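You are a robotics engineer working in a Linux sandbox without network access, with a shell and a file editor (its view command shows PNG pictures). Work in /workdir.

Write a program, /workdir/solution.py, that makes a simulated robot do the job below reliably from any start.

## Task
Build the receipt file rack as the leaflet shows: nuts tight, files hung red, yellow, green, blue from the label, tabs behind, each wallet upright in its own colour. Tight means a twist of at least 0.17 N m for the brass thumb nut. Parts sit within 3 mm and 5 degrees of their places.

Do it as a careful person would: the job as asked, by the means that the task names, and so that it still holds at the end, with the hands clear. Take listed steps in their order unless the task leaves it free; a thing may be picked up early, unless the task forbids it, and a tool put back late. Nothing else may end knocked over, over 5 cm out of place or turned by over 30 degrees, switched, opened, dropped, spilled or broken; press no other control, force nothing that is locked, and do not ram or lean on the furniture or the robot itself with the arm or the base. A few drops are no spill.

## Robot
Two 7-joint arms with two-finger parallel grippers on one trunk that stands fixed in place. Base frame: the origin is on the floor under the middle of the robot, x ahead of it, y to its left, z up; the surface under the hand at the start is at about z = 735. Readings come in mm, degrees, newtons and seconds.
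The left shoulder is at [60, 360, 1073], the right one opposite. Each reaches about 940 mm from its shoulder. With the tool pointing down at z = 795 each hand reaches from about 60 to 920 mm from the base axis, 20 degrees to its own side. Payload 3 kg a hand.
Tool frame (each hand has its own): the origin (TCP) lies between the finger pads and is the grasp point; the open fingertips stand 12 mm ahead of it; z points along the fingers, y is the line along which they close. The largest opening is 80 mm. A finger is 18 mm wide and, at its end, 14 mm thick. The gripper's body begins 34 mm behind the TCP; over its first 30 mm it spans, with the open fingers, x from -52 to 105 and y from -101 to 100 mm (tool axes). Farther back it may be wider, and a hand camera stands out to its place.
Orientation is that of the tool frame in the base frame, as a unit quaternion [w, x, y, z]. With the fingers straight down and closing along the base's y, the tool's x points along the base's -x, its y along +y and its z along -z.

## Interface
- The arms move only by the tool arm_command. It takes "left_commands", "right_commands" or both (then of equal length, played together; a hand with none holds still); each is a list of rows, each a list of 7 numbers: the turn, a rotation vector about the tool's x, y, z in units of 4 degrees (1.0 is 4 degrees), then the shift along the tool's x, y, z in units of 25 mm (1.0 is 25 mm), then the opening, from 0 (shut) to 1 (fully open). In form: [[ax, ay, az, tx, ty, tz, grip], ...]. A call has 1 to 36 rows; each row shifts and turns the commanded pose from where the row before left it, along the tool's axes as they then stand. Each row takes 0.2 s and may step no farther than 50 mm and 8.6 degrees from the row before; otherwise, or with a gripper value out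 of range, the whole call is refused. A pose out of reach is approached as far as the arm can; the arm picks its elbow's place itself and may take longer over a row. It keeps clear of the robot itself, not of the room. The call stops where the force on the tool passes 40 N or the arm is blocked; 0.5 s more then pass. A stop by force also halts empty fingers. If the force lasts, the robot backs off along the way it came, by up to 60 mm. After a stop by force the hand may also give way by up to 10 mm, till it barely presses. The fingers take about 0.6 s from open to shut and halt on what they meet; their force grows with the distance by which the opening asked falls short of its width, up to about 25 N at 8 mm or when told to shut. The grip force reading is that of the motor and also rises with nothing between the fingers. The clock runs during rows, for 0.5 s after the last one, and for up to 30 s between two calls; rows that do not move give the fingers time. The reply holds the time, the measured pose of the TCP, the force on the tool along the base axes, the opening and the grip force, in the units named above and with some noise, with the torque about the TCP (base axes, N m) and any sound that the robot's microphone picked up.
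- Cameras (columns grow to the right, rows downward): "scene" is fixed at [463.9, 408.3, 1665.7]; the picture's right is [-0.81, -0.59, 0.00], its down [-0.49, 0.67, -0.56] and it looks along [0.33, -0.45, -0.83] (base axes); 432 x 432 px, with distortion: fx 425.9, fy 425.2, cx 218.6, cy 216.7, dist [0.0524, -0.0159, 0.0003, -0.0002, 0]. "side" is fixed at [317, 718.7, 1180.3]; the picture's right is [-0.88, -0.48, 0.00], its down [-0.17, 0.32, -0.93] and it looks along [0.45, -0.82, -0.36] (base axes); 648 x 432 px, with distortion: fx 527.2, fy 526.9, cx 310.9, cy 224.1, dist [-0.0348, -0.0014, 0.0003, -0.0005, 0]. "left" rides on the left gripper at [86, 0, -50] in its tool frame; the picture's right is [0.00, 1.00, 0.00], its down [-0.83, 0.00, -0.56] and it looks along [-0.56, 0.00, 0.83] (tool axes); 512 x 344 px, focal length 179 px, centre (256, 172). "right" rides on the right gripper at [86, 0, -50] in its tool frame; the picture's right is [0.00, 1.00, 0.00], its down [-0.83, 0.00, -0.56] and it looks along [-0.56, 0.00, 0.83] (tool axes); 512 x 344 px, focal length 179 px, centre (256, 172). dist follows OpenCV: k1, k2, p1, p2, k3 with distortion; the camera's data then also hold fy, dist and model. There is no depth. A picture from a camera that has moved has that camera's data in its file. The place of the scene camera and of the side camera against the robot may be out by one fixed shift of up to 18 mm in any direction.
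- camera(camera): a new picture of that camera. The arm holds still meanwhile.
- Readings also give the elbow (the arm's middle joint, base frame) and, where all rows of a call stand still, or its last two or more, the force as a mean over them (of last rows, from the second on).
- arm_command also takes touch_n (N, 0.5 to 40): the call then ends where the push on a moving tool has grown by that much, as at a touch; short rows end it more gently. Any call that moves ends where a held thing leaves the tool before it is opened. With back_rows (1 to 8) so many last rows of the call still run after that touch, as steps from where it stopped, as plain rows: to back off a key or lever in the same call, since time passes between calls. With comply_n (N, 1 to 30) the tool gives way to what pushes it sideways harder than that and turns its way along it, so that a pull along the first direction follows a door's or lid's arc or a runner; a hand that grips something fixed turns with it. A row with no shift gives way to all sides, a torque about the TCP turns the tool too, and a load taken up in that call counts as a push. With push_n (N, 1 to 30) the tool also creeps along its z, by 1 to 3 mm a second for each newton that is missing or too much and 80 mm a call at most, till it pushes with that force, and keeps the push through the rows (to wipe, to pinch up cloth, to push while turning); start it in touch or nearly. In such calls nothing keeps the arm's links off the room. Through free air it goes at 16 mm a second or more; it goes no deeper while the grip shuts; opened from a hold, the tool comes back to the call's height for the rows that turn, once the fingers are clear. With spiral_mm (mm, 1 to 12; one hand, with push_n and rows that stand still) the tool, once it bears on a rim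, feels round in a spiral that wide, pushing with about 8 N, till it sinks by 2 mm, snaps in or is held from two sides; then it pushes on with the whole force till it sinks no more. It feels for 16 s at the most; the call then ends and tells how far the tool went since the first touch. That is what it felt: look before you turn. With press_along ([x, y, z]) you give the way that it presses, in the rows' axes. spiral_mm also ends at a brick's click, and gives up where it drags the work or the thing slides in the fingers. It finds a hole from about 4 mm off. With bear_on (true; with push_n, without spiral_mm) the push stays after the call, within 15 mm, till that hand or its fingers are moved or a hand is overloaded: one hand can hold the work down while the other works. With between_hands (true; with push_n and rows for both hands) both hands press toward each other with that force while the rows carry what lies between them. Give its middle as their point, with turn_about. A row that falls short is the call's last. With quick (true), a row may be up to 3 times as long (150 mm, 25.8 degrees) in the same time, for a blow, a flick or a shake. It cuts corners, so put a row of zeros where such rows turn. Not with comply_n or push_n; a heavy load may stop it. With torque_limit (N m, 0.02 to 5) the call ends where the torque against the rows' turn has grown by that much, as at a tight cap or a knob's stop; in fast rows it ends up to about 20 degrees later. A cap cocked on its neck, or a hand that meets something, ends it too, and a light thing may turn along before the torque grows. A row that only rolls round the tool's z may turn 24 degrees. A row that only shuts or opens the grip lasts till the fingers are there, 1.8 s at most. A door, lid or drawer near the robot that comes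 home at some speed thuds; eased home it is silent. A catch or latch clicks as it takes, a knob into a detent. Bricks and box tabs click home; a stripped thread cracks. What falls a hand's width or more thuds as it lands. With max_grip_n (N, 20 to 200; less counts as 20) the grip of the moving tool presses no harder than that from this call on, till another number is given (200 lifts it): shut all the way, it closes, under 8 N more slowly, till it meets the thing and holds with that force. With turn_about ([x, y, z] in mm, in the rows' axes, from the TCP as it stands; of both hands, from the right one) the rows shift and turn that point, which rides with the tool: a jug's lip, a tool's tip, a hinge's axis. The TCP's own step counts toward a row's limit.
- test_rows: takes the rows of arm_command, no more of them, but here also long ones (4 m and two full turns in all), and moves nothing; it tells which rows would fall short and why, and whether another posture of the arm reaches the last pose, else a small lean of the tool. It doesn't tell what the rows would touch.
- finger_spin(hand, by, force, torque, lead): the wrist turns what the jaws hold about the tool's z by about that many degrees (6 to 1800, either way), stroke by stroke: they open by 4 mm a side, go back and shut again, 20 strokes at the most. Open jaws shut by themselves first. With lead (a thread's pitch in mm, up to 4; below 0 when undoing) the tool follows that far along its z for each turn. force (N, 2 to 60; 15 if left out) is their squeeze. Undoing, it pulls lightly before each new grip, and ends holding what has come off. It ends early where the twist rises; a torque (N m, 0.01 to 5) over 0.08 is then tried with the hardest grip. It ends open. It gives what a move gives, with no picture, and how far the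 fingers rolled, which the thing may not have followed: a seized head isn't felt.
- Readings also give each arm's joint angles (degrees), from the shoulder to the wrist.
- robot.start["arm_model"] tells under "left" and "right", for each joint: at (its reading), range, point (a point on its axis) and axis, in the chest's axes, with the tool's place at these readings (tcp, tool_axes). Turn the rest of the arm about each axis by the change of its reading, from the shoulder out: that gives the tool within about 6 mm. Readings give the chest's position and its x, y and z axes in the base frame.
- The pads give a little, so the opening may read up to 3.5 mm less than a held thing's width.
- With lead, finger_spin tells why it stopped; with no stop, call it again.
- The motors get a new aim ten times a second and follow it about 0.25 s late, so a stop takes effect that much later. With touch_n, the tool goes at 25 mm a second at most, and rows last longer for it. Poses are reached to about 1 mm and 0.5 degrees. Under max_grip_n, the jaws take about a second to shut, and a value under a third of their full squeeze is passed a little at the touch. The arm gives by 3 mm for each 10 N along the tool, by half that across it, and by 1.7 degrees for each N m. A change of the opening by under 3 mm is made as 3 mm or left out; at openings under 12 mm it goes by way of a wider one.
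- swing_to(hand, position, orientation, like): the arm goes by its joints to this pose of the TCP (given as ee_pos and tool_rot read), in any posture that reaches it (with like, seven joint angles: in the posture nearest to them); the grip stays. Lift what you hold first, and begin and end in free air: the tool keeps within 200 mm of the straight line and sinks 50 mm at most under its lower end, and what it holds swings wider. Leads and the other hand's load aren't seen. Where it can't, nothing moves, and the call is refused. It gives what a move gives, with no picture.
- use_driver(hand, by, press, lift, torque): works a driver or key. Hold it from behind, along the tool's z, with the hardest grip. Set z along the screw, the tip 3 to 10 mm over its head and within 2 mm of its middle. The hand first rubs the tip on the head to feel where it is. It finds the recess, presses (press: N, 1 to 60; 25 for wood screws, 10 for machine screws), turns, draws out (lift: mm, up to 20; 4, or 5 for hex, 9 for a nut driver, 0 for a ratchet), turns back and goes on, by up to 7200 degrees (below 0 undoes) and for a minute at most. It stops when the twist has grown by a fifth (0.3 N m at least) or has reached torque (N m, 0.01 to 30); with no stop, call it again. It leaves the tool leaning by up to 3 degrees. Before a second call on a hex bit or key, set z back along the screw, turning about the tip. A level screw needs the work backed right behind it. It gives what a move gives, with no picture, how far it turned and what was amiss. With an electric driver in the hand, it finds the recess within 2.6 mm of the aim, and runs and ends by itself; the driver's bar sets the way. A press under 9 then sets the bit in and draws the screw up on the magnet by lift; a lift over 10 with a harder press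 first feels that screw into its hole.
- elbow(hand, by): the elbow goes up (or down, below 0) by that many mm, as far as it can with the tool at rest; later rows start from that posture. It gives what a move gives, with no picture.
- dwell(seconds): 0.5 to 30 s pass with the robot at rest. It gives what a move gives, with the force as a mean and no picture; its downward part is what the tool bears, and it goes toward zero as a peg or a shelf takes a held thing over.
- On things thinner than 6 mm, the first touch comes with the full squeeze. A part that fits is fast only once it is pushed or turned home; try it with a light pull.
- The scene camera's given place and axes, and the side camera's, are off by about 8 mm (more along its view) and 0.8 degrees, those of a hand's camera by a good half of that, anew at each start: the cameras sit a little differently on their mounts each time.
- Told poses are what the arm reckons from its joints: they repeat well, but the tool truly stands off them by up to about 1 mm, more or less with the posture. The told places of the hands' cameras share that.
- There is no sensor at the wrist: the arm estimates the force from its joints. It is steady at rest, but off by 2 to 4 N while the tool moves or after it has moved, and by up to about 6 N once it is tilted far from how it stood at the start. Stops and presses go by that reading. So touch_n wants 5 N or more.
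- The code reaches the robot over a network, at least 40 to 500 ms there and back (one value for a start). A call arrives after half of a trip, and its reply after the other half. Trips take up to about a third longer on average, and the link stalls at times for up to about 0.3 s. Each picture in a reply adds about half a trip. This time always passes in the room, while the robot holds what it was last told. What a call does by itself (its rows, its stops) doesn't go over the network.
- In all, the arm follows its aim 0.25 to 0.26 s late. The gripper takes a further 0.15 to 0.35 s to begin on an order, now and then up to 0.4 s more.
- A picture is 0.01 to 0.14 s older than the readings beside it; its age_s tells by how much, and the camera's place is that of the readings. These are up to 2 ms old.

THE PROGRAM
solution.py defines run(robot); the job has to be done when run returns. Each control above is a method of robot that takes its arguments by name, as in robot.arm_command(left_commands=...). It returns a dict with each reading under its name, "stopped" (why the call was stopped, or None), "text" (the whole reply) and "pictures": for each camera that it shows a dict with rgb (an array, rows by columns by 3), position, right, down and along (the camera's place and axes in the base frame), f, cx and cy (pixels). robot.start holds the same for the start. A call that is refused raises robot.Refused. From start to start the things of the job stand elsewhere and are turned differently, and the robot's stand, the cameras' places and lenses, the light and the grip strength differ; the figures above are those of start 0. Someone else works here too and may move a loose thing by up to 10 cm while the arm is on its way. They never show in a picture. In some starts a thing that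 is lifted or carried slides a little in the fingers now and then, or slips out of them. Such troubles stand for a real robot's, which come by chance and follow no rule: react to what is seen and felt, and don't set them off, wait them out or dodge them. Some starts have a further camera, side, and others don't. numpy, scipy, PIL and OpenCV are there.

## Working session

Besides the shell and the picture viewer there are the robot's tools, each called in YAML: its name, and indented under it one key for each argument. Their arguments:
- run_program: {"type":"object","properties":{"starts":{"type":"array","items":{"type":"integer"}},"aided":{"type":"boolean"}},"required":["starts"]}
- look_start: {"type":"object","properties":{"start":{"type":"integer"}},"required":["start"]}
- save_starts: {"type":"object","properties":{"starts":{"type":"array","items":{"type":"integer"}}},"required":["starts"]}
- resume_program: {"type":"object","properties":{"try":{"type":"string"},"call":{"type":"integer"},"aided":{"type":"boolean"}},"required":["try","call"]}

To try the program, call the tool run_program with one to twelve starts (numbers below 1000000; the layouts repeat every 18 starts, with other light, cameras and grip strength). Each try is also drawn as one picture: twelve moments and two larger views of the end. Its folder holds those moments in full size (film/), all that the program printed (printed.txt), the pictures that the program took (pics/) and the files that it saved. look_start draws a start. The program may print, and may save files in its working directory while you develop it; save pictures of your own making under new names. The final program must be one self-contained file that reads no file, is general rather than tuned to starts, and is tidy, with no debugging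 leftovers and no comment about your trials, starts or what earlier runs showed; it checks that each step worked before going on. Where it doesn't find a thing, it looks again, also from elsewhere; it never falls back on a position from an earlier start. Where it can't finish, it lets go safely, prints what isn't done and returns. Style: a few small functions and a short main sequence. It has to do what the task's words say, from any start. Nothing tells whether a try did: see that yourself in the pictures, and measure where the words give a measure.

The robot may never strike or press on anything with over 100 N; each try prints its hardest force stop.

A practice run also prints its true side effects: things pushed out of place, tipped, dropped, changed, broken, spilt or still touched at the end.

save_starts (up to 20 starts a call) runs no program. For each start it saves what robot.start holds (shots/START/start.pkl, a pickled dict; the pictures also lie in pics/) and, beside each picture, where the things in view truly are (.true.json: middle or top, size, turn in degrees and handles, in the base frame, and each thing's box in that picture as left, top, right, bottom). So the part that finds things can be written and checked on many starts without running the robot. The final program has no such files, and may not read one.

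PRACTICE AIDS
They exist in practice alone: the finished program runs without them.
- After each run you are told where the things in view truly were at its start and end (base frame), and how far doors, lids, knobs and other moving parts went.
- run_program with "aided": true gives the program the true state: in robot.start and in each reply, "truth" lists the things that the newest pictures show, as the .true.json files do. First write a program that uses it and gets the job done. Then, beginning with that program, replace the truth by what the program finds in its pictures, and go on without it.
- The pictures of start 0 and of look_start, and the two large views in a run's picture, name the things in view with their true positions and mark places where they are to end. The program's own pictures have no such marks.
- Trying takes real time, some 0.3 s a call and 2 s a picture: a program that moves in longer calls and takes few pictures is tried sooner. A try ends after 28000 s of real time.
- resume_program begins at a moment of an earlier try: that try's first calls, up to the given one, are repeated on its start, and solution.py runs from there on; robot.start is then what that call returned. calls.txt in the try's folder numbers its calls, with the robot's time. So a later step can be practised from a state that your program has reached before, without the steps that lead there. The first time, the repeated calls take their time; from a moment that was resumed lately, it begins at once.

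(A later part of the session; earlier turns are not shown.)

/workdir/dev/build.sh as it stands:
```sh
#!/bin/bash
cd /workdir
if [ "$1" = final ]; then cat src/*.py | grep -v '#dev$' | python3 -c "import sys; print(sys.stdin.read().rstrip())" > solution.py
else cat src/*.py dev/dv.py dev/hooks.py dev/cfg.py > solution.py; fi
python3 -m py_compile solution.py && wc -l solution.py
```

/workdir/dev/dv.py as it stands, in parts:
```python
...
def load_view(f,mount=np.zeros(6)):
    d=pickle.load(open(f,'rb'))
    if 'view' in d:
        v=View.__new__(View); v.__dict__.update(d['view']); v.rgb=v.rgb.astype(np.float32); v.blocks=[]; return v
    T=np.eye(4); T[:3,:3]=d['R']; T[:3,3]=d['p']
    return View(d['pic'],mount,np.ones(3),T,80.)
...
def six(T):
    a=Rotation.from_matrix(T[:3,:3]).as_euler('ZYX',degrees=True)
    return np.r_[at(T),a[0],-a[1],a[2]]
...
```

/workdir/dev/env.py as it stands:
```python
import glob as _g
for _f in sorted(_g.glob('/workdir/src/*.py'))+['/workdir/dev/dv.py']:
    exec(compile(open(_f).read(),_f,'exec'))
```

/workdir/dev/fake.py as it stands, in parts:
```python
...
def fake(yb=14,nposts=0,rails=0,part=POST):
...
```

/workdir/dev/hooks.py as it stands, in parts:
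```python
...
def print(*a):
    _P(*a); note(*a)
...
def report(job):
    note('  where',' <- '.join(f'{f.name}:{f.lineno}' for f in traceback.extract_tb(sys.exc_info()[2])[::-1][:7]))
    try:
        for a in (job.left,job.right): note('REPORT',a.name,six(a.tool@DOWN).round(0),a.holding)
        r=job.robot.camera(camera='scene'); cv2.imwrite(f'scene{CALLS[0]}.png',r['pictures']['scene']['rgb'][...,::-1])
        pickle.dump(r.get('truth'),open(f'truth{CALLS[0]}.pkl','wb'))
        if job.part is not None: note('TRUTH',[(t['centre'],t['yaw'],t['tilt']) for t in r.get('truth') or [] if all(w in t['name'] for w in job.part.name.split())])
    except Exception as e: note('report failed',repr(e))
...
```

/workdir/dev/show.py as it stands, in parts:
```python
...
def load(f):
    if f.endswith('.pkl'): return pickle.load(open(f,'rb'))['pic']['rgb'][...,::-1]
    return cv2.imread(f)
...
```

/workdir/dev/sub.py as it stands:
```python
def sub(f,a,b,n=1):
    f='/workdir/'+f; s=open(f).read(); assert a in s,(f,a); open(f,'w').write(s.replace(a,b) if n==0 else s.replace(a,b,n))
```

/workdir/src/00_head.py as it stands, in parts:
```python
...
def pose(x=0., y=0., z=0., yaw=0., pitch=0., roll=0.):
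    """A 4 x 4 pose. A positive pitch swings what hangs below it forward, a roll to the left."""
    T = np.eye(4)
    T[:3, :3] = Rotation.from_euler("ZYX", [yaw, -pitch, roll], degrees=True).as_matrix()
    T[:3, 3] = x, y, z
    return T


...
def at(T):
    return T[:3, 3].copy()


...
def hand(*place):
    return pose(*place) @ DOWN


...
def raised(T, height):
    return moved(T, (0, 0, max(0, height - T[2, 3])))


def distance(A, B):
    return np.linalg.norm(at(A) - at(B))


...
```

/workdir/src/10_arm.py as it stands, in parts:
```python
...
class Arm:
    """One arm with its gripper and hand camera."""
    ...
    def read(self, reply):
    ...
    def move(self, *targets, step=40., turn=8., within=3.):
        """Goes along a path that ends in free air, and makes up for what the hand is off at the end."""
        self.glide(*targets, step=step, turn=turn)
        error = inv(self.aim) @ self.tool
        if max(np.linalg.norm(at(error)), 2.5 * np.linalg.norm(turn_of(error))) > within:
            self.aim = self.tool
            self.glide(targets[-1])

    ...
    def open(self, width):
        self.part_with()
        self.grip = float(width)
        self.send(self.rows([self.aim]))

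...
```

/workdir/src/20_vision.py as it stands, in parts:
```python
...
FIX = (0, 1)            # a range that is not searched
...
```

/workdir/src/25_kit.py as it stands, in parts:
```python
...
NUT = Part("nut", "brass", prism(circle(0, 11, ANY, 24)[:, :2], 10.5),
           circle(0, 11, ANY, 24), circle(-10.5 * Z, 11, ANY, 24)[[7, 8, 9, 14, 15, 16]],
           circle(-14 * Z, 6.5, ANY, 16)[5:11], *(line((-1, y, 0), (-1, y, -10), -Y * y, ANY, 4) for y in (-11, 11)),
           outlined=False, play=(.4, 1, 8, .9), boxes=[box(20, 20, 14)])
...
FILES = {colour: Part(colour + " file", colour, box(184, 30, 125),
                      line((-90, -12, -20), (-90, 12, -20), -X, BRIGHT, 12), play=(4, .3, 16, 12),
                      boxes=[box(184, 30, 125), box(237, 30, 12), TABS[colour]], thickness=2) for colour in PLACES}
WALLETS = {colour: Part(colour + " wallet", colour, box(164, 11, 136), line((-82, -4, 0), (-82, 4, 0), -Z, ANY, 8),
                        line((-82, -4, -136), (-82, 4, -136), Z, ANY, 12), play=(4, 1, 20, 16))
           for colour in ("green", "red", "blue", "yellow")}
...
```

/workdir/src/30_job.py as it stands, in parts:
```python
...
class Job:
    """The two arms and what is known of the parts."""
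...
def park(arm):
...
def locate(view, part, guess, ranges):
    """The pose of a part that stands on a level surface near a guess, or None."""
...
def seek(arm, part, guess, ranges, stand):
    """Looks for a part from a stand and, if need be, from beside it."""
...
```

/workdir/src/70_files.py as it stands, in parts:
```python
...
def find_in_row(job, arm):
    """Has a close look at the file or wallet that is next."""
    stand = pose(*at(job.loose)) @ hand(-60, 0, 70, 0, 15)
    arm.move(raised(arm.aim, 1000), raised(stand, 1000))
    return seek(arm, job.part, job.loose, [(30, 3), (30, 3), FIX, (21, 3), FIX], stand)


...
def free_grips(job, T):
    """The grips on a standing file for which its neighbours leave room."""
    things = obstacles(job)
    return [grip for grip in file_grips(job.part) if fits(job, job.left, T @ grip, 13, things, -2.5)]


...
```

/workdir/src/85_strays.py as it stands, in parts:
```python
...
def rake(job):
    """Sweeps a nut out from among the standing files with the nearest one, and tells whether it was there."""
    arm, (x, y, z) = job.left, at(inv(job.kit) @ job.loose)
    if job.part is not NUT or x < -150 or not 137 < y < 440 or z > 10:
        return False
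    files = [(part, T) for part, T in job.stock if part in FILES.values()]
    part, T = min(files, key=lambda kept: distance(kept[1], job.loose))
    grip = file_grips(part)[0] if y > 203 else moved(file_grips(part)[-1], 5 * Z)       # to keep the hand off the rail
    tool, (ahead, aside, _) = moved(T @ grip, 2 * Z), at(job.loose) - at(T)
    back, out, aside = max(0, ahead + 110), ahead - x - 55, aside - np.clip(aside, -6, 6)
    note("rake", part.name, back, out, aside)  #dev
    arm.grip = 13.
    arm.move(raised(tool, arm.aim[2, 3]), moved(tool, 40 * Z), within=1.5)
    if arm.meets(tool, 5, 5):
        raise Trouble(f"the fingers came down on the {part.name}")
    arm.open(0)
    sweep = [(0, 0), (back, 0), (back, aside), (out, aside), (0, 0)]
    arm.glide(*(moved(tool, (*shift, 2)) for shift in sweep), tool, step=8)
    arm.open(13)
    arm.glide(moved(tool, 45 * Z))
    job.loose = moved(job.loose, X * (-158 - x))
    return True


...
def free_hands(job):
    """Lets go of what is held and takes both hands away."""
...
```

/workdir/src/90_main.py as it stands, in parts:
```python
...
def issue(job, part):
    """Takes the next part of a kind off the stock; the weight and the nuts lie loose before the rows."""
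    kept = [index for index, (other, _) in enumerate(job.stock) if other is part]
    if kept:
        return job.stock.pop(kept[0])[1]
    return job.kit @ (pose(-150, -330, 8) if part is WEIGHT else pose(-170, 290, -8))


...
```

```bash
cd /workdir; cat > /tmp/st2.py <<'E'
exec(open('/workdir/dev/env.py').read())
import pickle,time
from multiprocessing import Pool
ev=pickle.load(open('/tmp/stev.pkl','rb'))
def note(*a): pass
def one(e):
    d,n,c,k,y,yb=e
    if not os.path.exists(f'{d}/v{n}.pkl'): return None
    v=load_view(f'{d}/v{n}.pkl'); part=(FILES if k=='file' else WALLETS)[c]
    row=pose(800,yb,766)@(pose(0,300,103) if k=='file' else pose(0,-320,114))
    t=time.process_time()
    T=locate(v,part,row,[(100,5),(200,4),FIX,(20,5),FIX]); t1=time.process_time()
    T2=None if T is None else locate(v,part,T,[(30,3),(30,3),FIX,(21,3),FIX]); t2=time.process_time()
    err=lambda T: None if T is None else six(T)[[0,1,3]]-(795 if k=='file' else 810,y,0)
    return d[5:],n,c,k,err(T),err(T2),t1-t,t2-t1
with Pool(os.cpu_count()) as p: R=[r for r in p.map(one,ev) if r]
isbad=lambda e: e is None or abs(e[1])>3 or abs(e[2])>2.5 or abs(e[0])>7
print(len(R),np.mean([r[6] for r in R]),np.mean([r[7] for r in R]))
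for r in R:
    if isbad(r[4]) or isbad(r[5]): print(*r[:6])
E
nproc; time OMP_NUM_THREADS=1 OPENBLAS_NUM_THREADS=1 timeout 560 python3 /tmp/st2.py
```

```text
2
714 0.21646426341456565 0.11875964133753537
054_start85 79 green wallet [2.14 2.18 0.23] None
054_start92 84 blue wallet [-8.72  2.48 -1.13] [ 0.46  1.89 -0.09]
062_start100 84 red wallet None None
062_start101 85 red wallet [1.27 7.08 3.48] None
062_start102 88 yellow wallet None None
062_start106 87 yellow wallet None None
062_start107 81 red wallet [-0.8  -0.6  -0.11] [-7.53 -1.28  0.53]
062_start108 66 green file [-5.46  4.65 -2.36] [ 2.06 -0.51 -0.26]
062_start109 80 green wallet None None
062_start109 89 blue wallet [ 1.29 -3.12 -2.3 ] [1.12 0.21 0.04]
062_start111 86 blue wallet [-2.96 -0.42 -0.54] [-9.62  0.35 -1.38]
068_start115 86 blue wallet [ 0.14 -5.6  -4.68] None
069_start125 66 green file [-0.53  1.34 -1.33] [-0.59  5.21  2.64]
069_start125 72 red file [ 1.17 -0.71 -0.03] None
072_start137 74 red file [-0.71 -2.57 -1.1 ] None
072_start138 82 red wallet [-0.08 -0.1  -0.07] None
072_start142 85 blue wallet [ 1.49 -0.59 -0.16] [ 1.2  -7.3  -4.93]
079_start146 73 red file [ 0.2  -9.39  4.66] [-0.15 -1.76 -0.11]
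079_start147 74 red file [ -0.36 -17.24  -9.98] [  0.11 -13.06  -7.32]
079_start147 80 green wallet None None
079_start151 80 green wallet None None
080_start157 82 red wallet [-0.77  1.31 -0.13] [1.52 6.98 3.47]
080_start160 80 green wallet None None
080_start163 80 green wallet None None
080_start164 72 red file [-10.93   3.09  -1.2 ] [-4.49  1.68 -0.34]
080_start167 89 yellow wallet [ -3.55 -24.01 -18.23] None
082_start169 73 red file [ -0.25 -12.94  -7.99] [ 0.55 -0.5   0.16]
082_start169 79 green wallet None None
082_start176 74 red file [ -0.22 -14.57  -9.32] [ 1.07 -3.34 -1.99]
real	2m2.579s
user	3m27.842s
sys	0m33.154s
```

```bash
cd /workdir; cat dev/fake.py | head -40; grep -n "find_in_row" src/*; cat > /tmp/fg.py <<'E'
exec(open('/workdir/dev/fake.py').read())
import copy
for colour,ck in (('blue',14),('green',15),('yellow',16)):
    st=CK('080_start158',ck)
    job=fake(14,part=FILES[colour]) if 0 else None
    job=Job.__new__(Job); job.__dict__.update(st['job'])
    for h in('left','right'):
        a=Arm.__new__(Arm); a.__dict__.update(st['arms'][h]); a.job=job; setattr(job,h,a)
    job.part=FILES[colour]; T=issue(job,job.part); stock=list(job.stock)
    for other in FILES:
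        out=[]
        for dy,yaw in ((0,0),(-17,-10),(-13,-8),(-12,6),(13,8),(13,-8),(5,3),(-5,-3)):
            if not any(p is FILES[other] for p,_ in stock): break
            job.stock=[(p,P@pose(0,dy,0,yaw) if p is FILES[other] else P) for p,P in stock]
            out.append([tuple(at(g).round().tolist()) for g in free_grips(job,T)][:1])
        if out: print(colour,other,out)
E
python3 /tmp/fg.py
```

```text
exec(open('/workdir/dev/env.py').read())
import time,warnings; warnings.simplefilter('ignore')
class FR:
    Refused=RuntimeError; last={'time_s':0}
    start=pickle.load(open('/workdir/shots/0/start.pkl','rb'))
def _send(self,rows,**o):
    self.tool=self.aim; return False
Arm.send=_send; Arm.follows=lambda s,*t:True; Arm.swing=lambda s,T:setattr(s,"aim",T); Job.elbow_room=lambda j,a:999
def _shut(self,t,g): self.holding,self.load,self.width=t,inv(g),t
Arm.shut=_shut
ROW=('green','red','blue','yellow')
def fake(yb=14,nposts=0,rails=0,part=POST):
    job=Job(FR()); job.kit=pose(800,yb,766); job.base=pose(772,yb,766)
    if part in FLATS or part is NUT: nposts,rails=4,2
    if part is RAIL: nposts=4
    job.stock=[*((POST, job.kit @ pose(x, -182, 130)) for x in (-80, -25, 30, 85)[nposts+(part is POST):]),*((RAIL, job.kit @ pose(x, 0, -8, 90)) for x in (-190, -143)[rails+(part is RAIL):])]
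    job.stock+=[(FILES[c],job.kit@pose(-5,207+66*i,103)) for i,c in enumerate(ROW)]
    job.stock+=[(WALLETS[c],job.kit@pose(10,-245-52*i,114)) for i,c in enumerate(ROW)]
    job.fitted=[(WEIGHT,pose(30,0,14,90))]*(part is not WEIGHT)+[(POST,pose(*s+(0,0,136))) for s in (FAR_LEFT,NEAR_LEFT,NEAR_RIGHT,FAR_RIGHT)[:nposts]]+[(RAIL,pose(0,y,142)) for y in (-106,106)[:rails]]
    job.part=part; job.origin=job.kit
    if part in FLATS:
        for p in FLATS:
            job.origin=issue(job,p)
            if p is part: break
            job.fitted.append((p,hung(PLACES[p.colour]) if p in FILES.values() else pose(PLACES[p.colour],0,WALLET_TOP,90)))
    for a in (job.left,job.right): a.aim=a.tool=hand(480,a.side*350,1040)
    return job
def mid(job,x,y,level,*turn): return resting(job.part,pose(x,job.kit[1,3]+y,level),*turn)
def go(job,T,n=7):
    if not isinstance(T,np.ndarray): T=mid(job,*T)
    job.loose=T; t0=time.time(); print('--',job.part.name,(six(T@job.part.middle)-np.r_[0,job.kit[1,3],0,0,0,0]).round(),len(job.fitted),'yb',job.kit[1,3])
    for _ in range(n):
        for a in (job.left,job.right): a.aim=a.tool=hand(480,a.side*350,1040)
        job.loose=min(variants(job.part,job.loose,TURNS[job.part]),key=lambda T:angle(T,job.origin))
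        if ready(job): print('   ready',round(time.time()-t0,1)); return
        try:
            if job.part is POST and on_bench(job): erect_post(job,job.right); print('   erect'); job.loose=moved(job.loose,(0,0,8))
            elif transfer(job):
                job.loose=moved(job.loose,(0,0,8))
                if job.part is NUT:
src/70_files.py:7:def find_in_row(job, arm):
src/70_files.py:33:    T = job.loose = find_in_row(job, arm)
src/80_wallets.py:15:    T = find_in_row(job, arm)
blue green [[(-15.0, 14.0, -8.0)], [(-15.0, 14.0, -8.0)], [(-15.0, 14.0, -8.0)], [(-15.0, 14.0, -8.0)], [(-15.0, 14.0, -8.0)], [(-15.0, 14.0, -8.0)], [(-15.0, 14.0, -8.0)], [(-15.0, 14.0, -8.0)]]
blue yellow [[(-15.0, 14.0, -8.0)], [(-15.0, 14.0, -8.0)], [(-15.0, 14.0, -8.0)], [(-15.0, 14.0, -8.0)], [(-15.0, 14.0, -8.0)], [(-15.0, 14.0, -8.0)], [(-15.0, 14.0, -8.0)], [(-15.0, 14.0, -8.0)]]
blue red [[(-15.0, 14.0, -8.0)], [(-15.0, 14.0, -8.0)], [(-15.0, 14.0, -8.0)], [(-15.0, 14.0, -8.0)], [(-15.0, 14.0, -8.0)], [(-15.0, 14.0, -8.0)], [(-15.0, 14.0, -8.0)], [(-15.0, 14.0, -8.0)]]
green yellow [[(-15.0, 14.0, -8.0)], [(-15.0, 14.0, -8.0)], [(-15.0, 14.0, -8.0)], [(-15.0, 14.0, -8.0)], [(-15.0, 14.0, -8.0)], [(-15.0, 14.0, -8.0)], [(-15.0, 14.0, -8.0)], [(-15.0, 14.0, -8.0)]]
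green red [[(-15.0, 14.0, -8.0)], [(-15.0, 14.0, -8.0)], [(-15.0, 14.0, -8.0)], [(-15.0, 14.0, -8.0)], [(-15.0, 14.0, -8.0)], [(-15.0, 14.0, -8.0)], [(-15.0, 14.0, -8.0)], [(-15.0, 14.0, -8.0)]]
yellow red [[(-15.0, 14.0, -8.0)], [(-15.0, 14.0, -8.0)], [(-15.0, 14.0, -8.0)], [(-15.0, 14.0, -8.0)], [(-15.0, 14.0, -8.0)], [(-15.0, 14.0, -8.0)], [(-15.0, 14.0, -8.0)], [(-15.0, 14.0, -8.0)]]
```

```bash
cd /workdir; python3 - <<'E'
exec(open('/workdir/dev/sub.py').read())
sub('src/70_files.py','''def find_in_row(job, arm):
    """Has a close look at the file or wallet that is next."""
    stand = pose(*at(job.loose)) @ hand(-60, 0, 70, 0, 15)
    arm.move(raised(arm.aim, 1000), raised(stand, 1000))
    return seek(arm, job.part, job.loose, [(30, 3), (30, 3), FIX, (21, 3), FIX], stand)
''','''def find_in_row(arm, part, guess):
    """Has a close look at a standing file or wallet."""
    stand = pose(*at(guess)) @ hand(-60, 0, 70, 0, 15)
    arm.move(raised(arm.aim, 1000), raised(stand, 1000))
    return seek(arm, part, guess, [(30, 3), (30, 3), FIX, (21, 3), FIX], stand)
''')
sub('src/70_files.py','T = job.loose = find_in_row(job, arm)','T = job.loose = find_in_row(arm, job.part, job.loose)')
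sub('src/80_wallets.py','T = find_in_row(job, arm)','T = find_in_row(arm, job.part, job.loose)')
sub('src/85_strays.py','''    part, T = min(files, key=lambda kept: distance(kept[1], job.loose))
''','''    part, T = min(files, key=lambda kept: distance(kept[1], job.loose))
    arm.grip = 13.
    T = find_in_row(arm, part, T)
''')
sub('src/85_strays.py','''    note("rake", part.name, back, out, aside)  #dev
    arm.grip = 13.
''','''    note("rake", part.name, back, out, aside)  #dev
''')
E
cat > dev/cfg.py <<'E'
LAST=3; VERBOSE=False
def experiment(job):
    for p,T in job.stock: note(p.name,six(T))
    job.part=NUT
    for y in (286,352,418,220):
        job.loose=pose(668,job.kit[1,3]+y,758)
        for a in (job.left,job.right): park(a)
        try: note('raked',rake(job))
        except Trouble as e: note('T',e); report(job); free_hands(job)
E
dev/build.sh dev
```

```text
2074 solution.py
```

run_program:
  starts: [176,137,147,146,164,153]

```text
start 176: the program ran to its end; ended at 218 s after 144 calls; force stops 0; side effects: none; picture: runs/083_start176/film.png
truly, at the start (base frame, mm): granite weight middle [673.0, -292.0, 759.0], turned 99.0 degrees; square post middle [720.0, -168.0, 826.0], turned -90.0 degrees; square post middle [775.0, -168.0, 826.0], turned -90.0 degrees; square post middle [830.0, -168.0, 826.0], turned -90.0 degrees; square post middle [885.0, -168.0, 826.0], turned -90.0 degrees; file rail middle [610.0, 14.0, 755.0], turned -90.0 degrees; file rail middle [657.0, 14.0, 755.0], turned -90.0 degrees; red receipt file middle [795.0, 287.0, 817.0], turned 0.0 degrees; red paper wallet middle [810.0, -283.0, 812.0], turned 0.0 degrees; yellow receipt file middle [795.0, 419.0, 817.0], turned 0.0 degrees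; yellow paper wallet middle [810.0, -387.0, 812.0], turned 0.0 degrees; green receipt file middle [795.0, 221.0, 817.0], turned 0.0 degrees; green paper wallet middle [810.0, -231.0, 812.0], turned 0.0 degrees; blue receipt file middle [795.0, 353.0, 817.0], turned 0.0 degrees; blue paper wallet middle [810.0, -335.0, 812.0], turned 0.0 degrees; brass thumb nut middle [630.0, 379.0, 751.0], turned -90.0 degrees
truly, at the end (base frame, mm): granite weight middle [673.0, -292.0, 759.0], turned 99.0 degrees; square post middle [720.0, -168.0, 826.0], turned -90.0 degrees; square post middle [775.0, -168.0, 826.0], turned -90.0 degrees; square post middle [830.0, -168.0, 826.0], turned -90.0 degrees; square post middle [885.0, -168.0, 826.0], turned -90.0 degrees; file rail middle [610.0, 14.0, 755.0], turned -90.0 degrees; file rail middle [657.0, 14.0, 755.0], turned -90.0 degrees; red receipt file middle [795.0, 286.0, 817.0], turned 0.0 degrees; red paper wallet middle [810.0, -283.0, 812.0], turned 0.0 degrees; yellow receipt file middle [795.0, 418.0, 817.0], turned 0.0 degrees; yellow paper wallet middle [810.0, -387.0, 812.0], turned 0.0 degrees; green receipt file middle [802.0, 222.0, 817.0], turned 0.0 degrees; green paper wallet middle [810.0, -231.0, 812.0], turned 0.0 degrees; blue receipt file middle [795.0, 353.0, 817.0], turned 0.0 degrees; blue paper wallet middle [810.0, -335.0, 812.0], turned 0.0 degrees; brass thumb nut middle [630.0, 379.0, 751.0], turned -90.0 degrees

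start 137: the program ran to its end; ended at 230 s after 143 calls; force stops 0; side effects: none; picture: runs/083_start137/film.png
truly, at the start (base frame, mm): granite weight middle [638.0, -258.0, 759.0], turned -114.0 degrees; square post middle [720.0, -168.0, 826.0], turned -90.0 degrees; square post middle [775.0, -168.0, 826.0], turned -90.0 degrees; square post middle [830.0, -168.0, 826.0], turned -90.0 degrees; square post middle [885.0, -168.0, 826.0], turned -90.0 degrees; file rail middle [610.0, 14.0, 755.0], turned -90.0 degrees; file rail middle [657.0, 14.0, 755.0], turned -90.0 degrees; red receipt file middle [795.0, 287.0, 817.0], turned 0.0 degrees; red paper wallet middle [810.0, -283.0, 812.0], turned 0.0 degrees; yellow receipt file middle [795.0, 419.0, 817.0], turned 0.0 degrees; yellow paper wallet middle [810.0, -387.0, 812.0], turned 0.0 degrees; green receipt file middle [795.0, 221.0, 817.0], turned 0.0 degrees; green paper wallet middle [810.0, -231.0, 812.0], turned 0.0 degrees; blue receipt file middle [795.0, 353.0, 817.0], turned 0.0 degrees; blue paper wallet middle [810.0, -335.0, 812.0], turned 0.0 degrees; brass thumb nut middle [630.0, 379.0, 751.0], turned -90.0 degrees
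truly, at the end (base frame, mm): granite weight middle [638.0, -258.0, 759.0], turned -114.0 degrees; square post middle [720.0, -168.0, 826.0], turned -90.0 degrees; square post middle [775.0, -168.0, 826.0], turned -90.0 degrees; square post middle [830.0, -168.0, 826.0], turned -90.0 degrees; square post middle [885.0, -168.0, 826.0], turned -90.0 degrees; file rail middle [610.0, 14.0, 755.0], turned -90.0 degrees; file rail middle [657.0, 14.0, 755.0], turned -90.0 degrees; red receipt file middle [795.0, 285.0, 817.0], turned 0.0 degrees; red paper wallet middle [810.0, -283.0, 812.0], turned 0.0 degrees; yellow receipt file middle [795.0, 417.0, 817.0], turned 0.0 degrees; yellow paper wallet middle [810.0, -387.0, 812.0], turned 0.0 degrees; green receipt file middle [795.0, 220.0, 817.0], turned 0.0 degrees; green paper wallet middle [810.0, -231.0, 812.0], turned 0.0 degrees; blue receipt file middle [795.0, 351.0, 817.0], turned 0.0 degrees; blue paper wallet middle [810.0, -335.0, 812.0], turned 0.0 degrees; brass thumb nut middle [630.0, 379.0, 751.0], turned -90.0 degrees

start 147: the program ran to its end; ended at 207 s after 145 calls; force stops 0; side effects: none; picture: runs/083_start147/film.png
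truly, at the start (base frame, mm): granite weight middle [672.0, -371.0, 759.0], turned -108.0 degrees; square post middle [720.0, -168.0, 826.0], turned -90.0 degrees; square post middle [775.0, -168.0, 826.0], turned -90.0 degrees; square post middle [830.0, -168.0, 826.0], turned -90.0 degrees; square post middle [885.0, -168.0, 826.0], turned -90.0 degrees; file rail middle [610.0, 14.0, 755.0], turned -90.0 degrees; file rail middle [657.0, 14.0, 755.0], turned -90.0 degrees; red receipt file middle [795.0, 287.0, 817.0], turned 0.0 degrees; red paper wallet middle [810.0, -283.0, 812.0], turned 0.0 degrees; yellow receipt file middle [795.0, 419.0, 817.0], turned 0.0 degrees; yellow paper wallet middle [810.0, -387.0, 812.0], turned 0.0 degrees; green receipt file middle [795.0, 221.0, 817.0], turned 0.0 degrees; green paper wallet middle [810.0, -231.0, 812.0], turned 0.0 degrees; blue receipt file middle [795.0, 353.0, 817.0], turned 0.0 degrees; blue paper wallet middle [810.0, -335.0, 812.0], turned 0.0 degrees; brass thumb nut middle [630.0, 379.0, 751.0], turned -90.0 degrees
truly, at the end (base frame, mm): granite weight middle [672.0, -371.0, 759.0], turned -108.0 degrees; square post middle [720.0, -168.0, 826.0], turned -90.0 degrees; square post middle [775.0, -168.0, 826.0], turned -90.0 degrees; square post middle [830.0, -168.0, 826.0], turned -90.0 degrees; square post middle [885.0, -168.0, 826.0], turned -90.0 degrees; file rail middle [610.0, 14.0, 755.0], turned -90.0 degrees; file rail middle [657.0, 14.0, 755.0], turned -90.0 degrees; red receipt file middle [795.0, 284.0, 817.0], turned 0.0 degrees; red paper wallet middle [810.0, -283.0, 812.0], turned 0.0 degrees; yellow receipt file middle [795.0, 417.0, 817.0], turned 0.0 degrees; yellow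 paper wallet middle [810.0, -387.0, 812.0], turned 0.0 degrees; green receipt file middle [795.0, 222.0, 817.0], turned 0.0 degrees; green paper wallet middle [810.0, -231.0, 812.0], turned 0.0 degrees; blue receipt file middle [795.0, 353.0, 817.0], turned 0.0 degrees; blue paper wallet middle [810.0, -335.0, 812.0], turned 0.0 degrees; brass thumb nut middle [630.0, 379.0, 751.0], turned -90.0 degrees

start 146: the program ran to its end; ended at 185 s after 141 calls; force stops 0; side effects: none; picture: runs/083_start146/film.png
truly, at the start (base frame, mm): granite weight middle [663.0, -397.0, 759.0], turned -99.0 degrees; square post middle [720.0, -268.0, 826.0], turned -90.0 degrees; square post middle [775.0, -268.0, 826.0], turned -90.0 degrees; square post middle [830.0, -268.0, 826.0], turned -90.0 degrees; square post middle [885.0, -268.0, 826.0], turned -90.0 degrees; file rail middle [610.0, -86.0, 755.0], turned -90.0 degrees; file rail middle [657.0, -86.0, 755.0], turned -90.0 degrees; red receipt file middle [795.0, 187.0, 817.0], turned 0.0 degrees; red paper wallet middle [810.0, -383.0, 812.0], turned 0.0 degrees; yellow receipt file middle [795.0, 319.0, 817.0], turned 0.0 degrees; yellow paper wallet middle [810.0, -487.0, 812.0], turned 0.0 degrees; green receipt file middle [795.0, 121.0, 817.0], turned 0.0 degrees; green paper wallet middle [810.0, -331.0, 812.0], turned 0.0 degrees; blue receipt file middle [795.0, 253.0, 817.0], turned 0.0 degrees; blue paper wallet middle [810.0, -435.0, 812.0], turned 0.0 degrees; brass thumb nut middle [639.0, 283.0, 751.0], turned -100.0 degrees
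truly, at the end (base frame, mm): granite weight middle [663.0, -397.0, 759.0], turned -99.0 degrees; square post middle [720.0, -268.0, 826.0], turned -90.0 degrees; square post middle [775.0, -268.0, 826.0], turned -90.0 degrees; square post middle [830.0, -268.0, 826.0], turned -90.0 degrees; square post middle [885.0, -268.0, 826.0], turned -90.0 degrees; file rail middle [610.0, -86.0, 755.0], turned -90.0 degrees; file rail middle [657.0, -86.0, 755.0], turned -90.0 degrees; red receipt file middle [795.0, 186.0, 817.0], turned 0.0 degrees; red paper wallet middle [810.0, -383.0, 812.0], turned 0.0 degrees; yellow receipt file middle [795.0, 319.0, 817.0], turned 0.0 degrees; yellow paper wallet middle [810.0, -487.0, 812.0], turned 0.0 degrees; green receipt file middle [795.0, 121.0, 817.0], turned 0.0 degrees; green paper wallet middle [810.0, -331.0, 812.0], turned 0.0 degrees; blue receipt file middle [795.0, 252.0, 817.0], turned 0.0 degrees; blue paper wallet middle [810.0, -435.0, 812.0], turned 0.0 degrees; brass thumb nut middle [639.0, 283.0, 751.0], turned -100.0 degrees

start 164: the program ran to its end; ended at 214 s after 140 calls; force stops 0; side effects: none; picture: runs/083_start164/film.png
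truly, at the start (base frame, mm): granite weight middle [663.0, -397.0, 759.0], turned -99.0 degrees; square post middle [720.0, -268.0, 826.0], turned -90.0 degrees; square post middle [775.0, -268.0, 826.0], turned -90.0 degrees; square post middle [830.0, -268.0, 826.0], turned -90.0 degrees; square post middle [885.0, -268.0, 826.0], turned -90.0 degrees; file rail middle [610.0, -86.0, 755.0], turned -90.0 degrees; file rail middle [657.0, -86.0, 755.0], turned -90.0 degrees; red receipt file middle [795.0, 187.0, 817.0], turned 0.0 degrees; red paper wallet middle [810.0, -383.0, 812.0], turned 0.0 degrees; yellow receipt file middle [795.0, 319.0, 817.0], turned 0.0 degrees; yellow paper wallet middle [810.0, -487.0, 812.0], turned 0.0 degrees; green receipt file middle [795.0, 121.0, 817.0], turned 0.0 degrees; green paper wallet middle [810.0, -331.0, 812.0], turned 0.0 degrees; blue receipt file middle [795.0, 253.0, 817.0], turned 0.0 degrees; blue paper wallet middle [810.0, -435.0, 812.0], turned 0.0 degrees; brass thumb nut middle [639.0, 283.0, 751.0], turned -100.0 degrees
truly, at the end (base frame, mm): granite weight middle [663.0, -397.0, 759.0], turned -99.0 degrees; square post middle [720.0, -268.0, 826.0], turned -90.0 degrees; square post middle [775.0, -268.0, 826.0], turned -90.0 degrees; square post middle [830.0, -268.0, 826.0], turned -90.0 degrees; square post middle [885.0, -268.0, 826.0], turned -90.0 degrees; file rail middle [610.0, -86.0, 755.0], turned -90.0 degrees; file rail middle [657.0, -86.0, 755.0], turned -90.0 degrees; red receipt file middle [795.0, 188.0, 817.0], turned 1.0 degrees; red paper wallet middle [810.0, -383.0, 812.0], turned 0.0 degrees; yellow receipt file middle [795.0, 320.0, 817.0], turned 0.0 degrees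; yellow paper wallet middle [810.0, -487.0, 812.0], turned 0.0 degrees; green receipt file middle [796.0, 124.0, 817.0], turned 1.0 degrees; green paper wallet middle [810.0, -331.0, 812.0], turned 0.0 degrees; blue receipt file middle [795.0, 253.0, 817.0], turned 0.0 degrees; blue paper wallet middle [810.0, -435.0, 812.0], turned 0.0 degrees; brass thumb nut middle [639.0, 283.0, 751.0], turned -100.0 degrees

start 153: the program ran to its end; ended at 173 s after 142 calls; force stops 0; side effects: none; picture: runs/083_start153/film.png
truly, at the start (base frame, mm): granite weight middle [634.0, -324.0, 759.0], turned 3.0 degrees; square post middle [720.0, -168.0, 826.0], turned -90.0 degrees; square post middle [775.0, -168.0, 826.0], turned -90.0 degrees; square post middle [830.0, -168.0, 826.0], turned -90.0 degrees; square post middle [885.0, -168.0, 826.0], turned -90.0 degrees; file rail middle [610.0, 14.0, 755.0], turned -90.0 degrees; file rail middle [657.0, 14.0, 755.0], turned -90.0 degrees; red receipt file middle [795.0, 287.0, 817.0], turned 0.0 degrees; red paper wallet middle [810.0, -283.0, 812.0], turned 0.0 degrees; yellow receipt file middle [795.0, 419.0, 817.0], turned 0.0 degrees; yellow paper wallet middle [810.0, -387.0, 812.0], turned 0.0 degrees; green receipt file middle [795.0, 221.0, 817.0], turned 0.0 degrees; green paper wallet middle [810.0, -231.0, 812.0], turned 0.0 degrees; blue receipt file middle [795.0, 353.0, 817.0], turned 0.0 degrees; blue paper wallet middle [810.0, -335.0, 812.0], turned 0.0 degrees; brass thumb nut middle [618.0, 398.0, 751.0], turned 65.0 degrees
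truly, at the end (base frame, mm): granite weight middle [634.0, -324.0, 759.0], turned 4.0 degrees; square post middle [720.0, -168.0, 826.0], turned -90.0 degrees; square post middle [775.0, -168.0, 826.0], turned -90.0 degrees; square post middle [830.0, -168.0, 826.0], turned -90.0 degrees; square post middle [885.0, -168.0, 826.0], turned -90.0 degrees; file rail middle [610.0, 14.0, 755.0], turned -90.0 degrees; file rail middle [657.0, 14.0, 755.0], turned -90.0 degrees; red receipt file middle [795.0, 288.0, 817.0], turned 0.0 degrees; red paper wallet middle [810.0, -283.0, 812.0], turned 0.0 degrees; yellow receipt file middle [795.0, 420.0, 817.0], turned 0.0 degrees; yellow paper wallet middle [810.0, -387.0, 812.0], turned 0.0 degrees; green receipt file middle [795.0, 223.0, 817.0], turned 1.0 degrees; green paper wallet middle [810.0, -231.0, 812.0], turned 0.0 degrees; blue receipt file middle [795.0, 355.0, 817.0], turned 0.0 degrees; blue paper wallet middle [810.0, -335.0, 812.0], turned 0.0 degrees; brass thumb nut middle [618.0, 398.0, 751.0], turned 65.0 degrees
```

```bash
cd /workdir; cp /tmp/final_1550.py solution.py; for s in 176 137 147 146 164 153; do echo == $s; sed -n '/checkpoint 3/,$p' runs/083_start$s/log.txt | cut -c1-150 | grep "locate\|raked\|\] T "; done; grep -c "" runs/081_start170/printed.txt; cat src/50_posts.py src/55_rails.py
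```

```text
== 176
[97] locate red file 97 [796.32 286.29 869.    -0.41] 0.87 0.76
[104] raked True
[110] locate blue file 110 [796.78 352.45 869.    -0.58] 0.87 0.8
[117] raked True
[123] locate yellow file 123 [796.28 418.35 869.    -0.41] 0.78 0.75
[130] raked True
[136] locate green file 136 [796.56 221.03 869.    -0.01] 0.85 0.81
[143] raked True
== 137
[97] locate red file 97 [795.94 285.16 869.    -0.45] 0.87 0.74
[103] raked True
[109] locate blue file 109 [796.27 350.87 869.    -0.52] 0.88 0.83
[116] raked True
[122] locate yellow file 122 [796.3  417.08 869.    -0.4 ] 0.79 0.78
[129] raked True
[135] locate green file 135 [795.78 219.47 869.    -0.33] 0.84 0.65
[142] raked True
== 147
[102] locate red file 102 [795.62 285.33 869.    -0.49] 0.81 0.91
[108] raked True
[114] locate blue file 114 [795.61 351.54 869.    -0.48] 0.89 0.81
[120] raked True
[126] locate yellow file 126 [796.24 417.46 869.    -0.47] 0.81 0.72
[132] raked True
[138] locate green file 138 [795.58 220.12 869.     0.01] 0.86 0.79
[144] raked True
== 146
[97] locate red file 97 [795.44 185.65 869.    -0.3 ] 0.86 0.65
[104] raked True
[110] locate blue file 110 [795.56 252.67 869.     0.29] 0.85 0.76
[116] raked True
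[122] locate yellow file 122 [795.59 318.84 869.     0.31] 0.81 0.72
[128] raked True
[134] locate green file 134 [795.36 120.3  869.    -0.15] 0.86 0.6
[140] raked True
== 164
[95] locate red file 95 [794.85 188.58 869.     0.35] 0.84 0.7
[101] raked True
[107] locate blue file 107 [794.58 254.76 869.     0.35] 0.85 0.77
[113] raked True
[119] locate yellow file 119 [794.77 320.37 869.     0.08] 0.77 0.72
[126] raked True
[132] locate green file 132 [794.73 123.71 869.     1.03] 0.84 0.7
[139] raked True
== 153
[96] locate red file 96 [795.9  287.97 869.    -0.11] 0.88 0.73
[102] raked True
[108] locate blue file 108 [796.13 354.67 869.     0.11] 0.85 0.77
[115] raked True
[121] locate yellow file 121 [796.   420.32 869.     0.06] 0.7 0.69
[128] raked True
[134] locate green file 134 [796.   223.61 869.     0.69] 0.85 0.72
[141] raked True
5
# ---------------------------------------------------------------- posts

POST_GRIP = hand(0, 0, -18, 0, 28)


def take_post(job, arm):
    """Takes the standing post, whose lowest part may be hidden, and lifts it clear."""
    T, arm.grip = job.loose, 40.
    job.use(arm).move(raised(arm.aim, 950), raised(moved(T @ POST_GRIP, (-35, 0, 0)), 950))
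    arm.move(moved(T @ POST_GRIP, (-35, 0, 10)))
    view = arm.look()
    edges = POST.edges(T, view)[:-8]
    x, share = fit([view], lambda x, _: placed(edges, T @ pose(x[0], x[1], 0, 0, x[2], x[3])),
                   (1.5, 4, .4, .4), (6, 4, 3, 2))
    note("post", view.call, x, share)  #dev
    if share < .45:
        raise Trouble("no post stands where one was expected")
    arm.move(T @ pose(x[0], x[1]) @ POST_GRIP, within=1.2)
    arm.shut(POST.thickness, POST_GRIP)
    arm.glide(moved(arm.aim, (0, 0, 18)), step=5)
    arm.glide(raised(arm.aim, MAT + 206))


def sight_post(arm):
    """Measures how the held post hangs: first how far its top has slid down, and then where its foot is."""
    if arm.width < arm.holding - 3:
        arm.load = inv(POST_GRIP) @ pose(z=-38)
        raise Trouble("the post hangs by its stud")
    view, T = arm.look(), arm.tool @ inv(POST_GRIP) @ pose(z=-14)
    edges = POST.edges(T, view)
    for marks, ranges in ((POST_HEAD, [FIX, (2, .5), (21, .5), FIX, FIX, FIX]),
                          (edges, [FIX, FIX, FIX, FIX, (14, .5), (14, .3)])):
        T = T @ poses(grid(*ranges))
        T = T[np.argmax(support(view, marks, T))]
    x, share = fit([view], lambda x, _: placed(edges, T @ pose(*x)), (.3, 1, 2, .3, 2, 1), (3, 2, 2))
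    arm.load = inv(arm.tool) @ T @ pose(*x)
    note("sight", "post", view.call, six(POST_GRIP @ arm.load), share)  #dev
    if share < .55:
        raise Trouble("the post cannot be made out in the fingers")
    view.blocks.append((POST.shape, arm.tool @ arm.load))
    return view


def plant_post(job, arm, socket):
    def above(height):
        return holding_at(arm, job.base @ pose(*socket + (0, 0, 152 + height)))

    for _ in range(3):
        arm.move(job.base @ pose(min(socket[0], 30), .8 * socket[1], 202) @ POST_GRIP, step=30)
        find_base(job, sight_post(arm), 2)
        arm.move(above(8), above(3), within=1)
        if arm.feel(above(-14), 5, 2):
            arm.press(arm.aim, 10, spiral_mm=3)
        arm.press(arm.aim, 15)
        rest = arm.tool[2, 3] - above(-16)[2, 3]
        note("post rest", rest)  #dev
        if abs(rest) < 7:
            arm.open(34)
            job.loose = job.base @ pose(*socket + (0, 0, POST_TOP))
            return arm.glide(moved(arm.aim, (-10, 0, 55)))
        arm.move(above(25))
    raise Trouble("a post does not go into its socket")


def set_post(job, socket):
    """The far left socket is out of the right arm's reach, so its post goes by way of the near one."""
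    if socket is FAR_LEFT and job.loose[1, 3] < job.base[1, 3] + 40:
        take_post(job, job.right)
        plant_post(job, job.right, NEAR_LEFT)
    arm = job.left if socket[1] > 0 and job.loose[1, 3] >= job.base[1, 3] + 40 else job.right
    take_post(job, arm)
    plant_post(job, arm, socket)
    return pose(*socket + (0, 0, POST_TOP))


# ---------------------------------------------------------------- rails

RAIL_GRIP = hand(0, 0, 0)


def take_rail(job, arm):
    """Takes the rail off its rests, after sliding it away from the base if need be."""
    T, clear = pose(*at(job.loose), yaw_of(job.kit) - 90 * arm.side), job.base[0, 3] - 144
    for _ in range(3):
        arm.grip = 26.
        arm.move(raised(arm.aim, 980), raised(T @ RAIL_GRIP, 980))
        T = seek(arm, RAIL, T, [(30, 3), (21, 3), FIX, (12, 3), FIX], T @ hand(0, 0, 110))
        if T[0, 3] < clear + 6:
            grasp(job, arm, T, RAIL_GRIP)
            arm.glide(moved(arm.aim, (0, 0, 12)), step=6)
            return arm.glide(moved(arm.aim, (0, 0, 190)), step=30)
        arm.move(hand(*at(T) + (-50, 0, 210), -90 * arm.side), hand(*at(T) + (-40, 0, 210), 0, 25),
                 hand(*at(T) + (-40, 0, 60), 0, 25))
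        drag(arm, at(T), X * (clear - T[0, 3]), 6)
        T = job.loose = shifted_to(T, clear, T[1, 3])
    raise Trouble("a rail cannot be got at")


def set_rail(job, arm):
    seat = pose(0, 106 * arm.side, RAIL_TOP)

    def above(height):
        return holding_at(arm, job.base @ moved(seat, (0, 0, height)))

    take_rail(job, job.use(arm))
    arm.move(above(50), above(19))
    for _ in range(3):
        find_base(job, sight(job, arm), 2)
        arm.move(above(16), within=1)
        if arm.feel(above(1), 5, 2):
            arm.press(arm.aim, 10, spiral_mm=2)
        arm.press(arm.aim, 10)
        rest = arm.tool[2, 3] - max(above(0)[2, 3], job.base[2, 3] + RAIL_TOP)
        note("rail rest", rest)  #dev
        if rest < 2:
            arm.open(30)
            arm.glide(moved(arm.aim, (0, 0, 40)))
            return seat
        arm.move(above(19))
    raise Trouble("a rail does not go over its studs")
```

```bash
cd /workdir; echo LAST=None > dev/cfg.py; dev/build.sh final; cp solution.py /tmp/final_1625.py; diff /tmp/final_1550.py solution.py; awk 'length>120' solution.py | wc -l
```

```text
1905 solution.py
1230,1232c1230,1232
< def find_in_row(job, arm):
<     """Has a close look at the file or wallet that is next."""
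<     stand = pose(*at(job.loose)) @ hand(-60, 0, 70, 0, 15)
---
> def find_in_row(arm, part, guess):
>     """Has a close look at a standing file or wallet."""
>     stand = pose(*at(guess)) @ hand(-60, 0, 70, 0, 15)
1234c1234
<     return seek(arm, job.part, job.loose, [(30, 3), (30, 3), FIX, (21, 3), FIX], stand)
---
>     return seek(arm, part, guess, [(30, 3), (30, 3), FIX, (21, 3), FIX], stand)
1256c1256
<     T = job.loose = find_in_row(job, arm)
---
>     T = job.loose = find_in_row(arm, job.part, job.loose)
1370c1370
<     T = find_in_row(job, arm)
---
>     T = find_in_row(arm, job.part, job.loose)
1780a1781,1782
>     arm.grip = 13.
>     T = find_in_row(arm, part, T)
1784d1785
<     arm.grip = 13.
0
```

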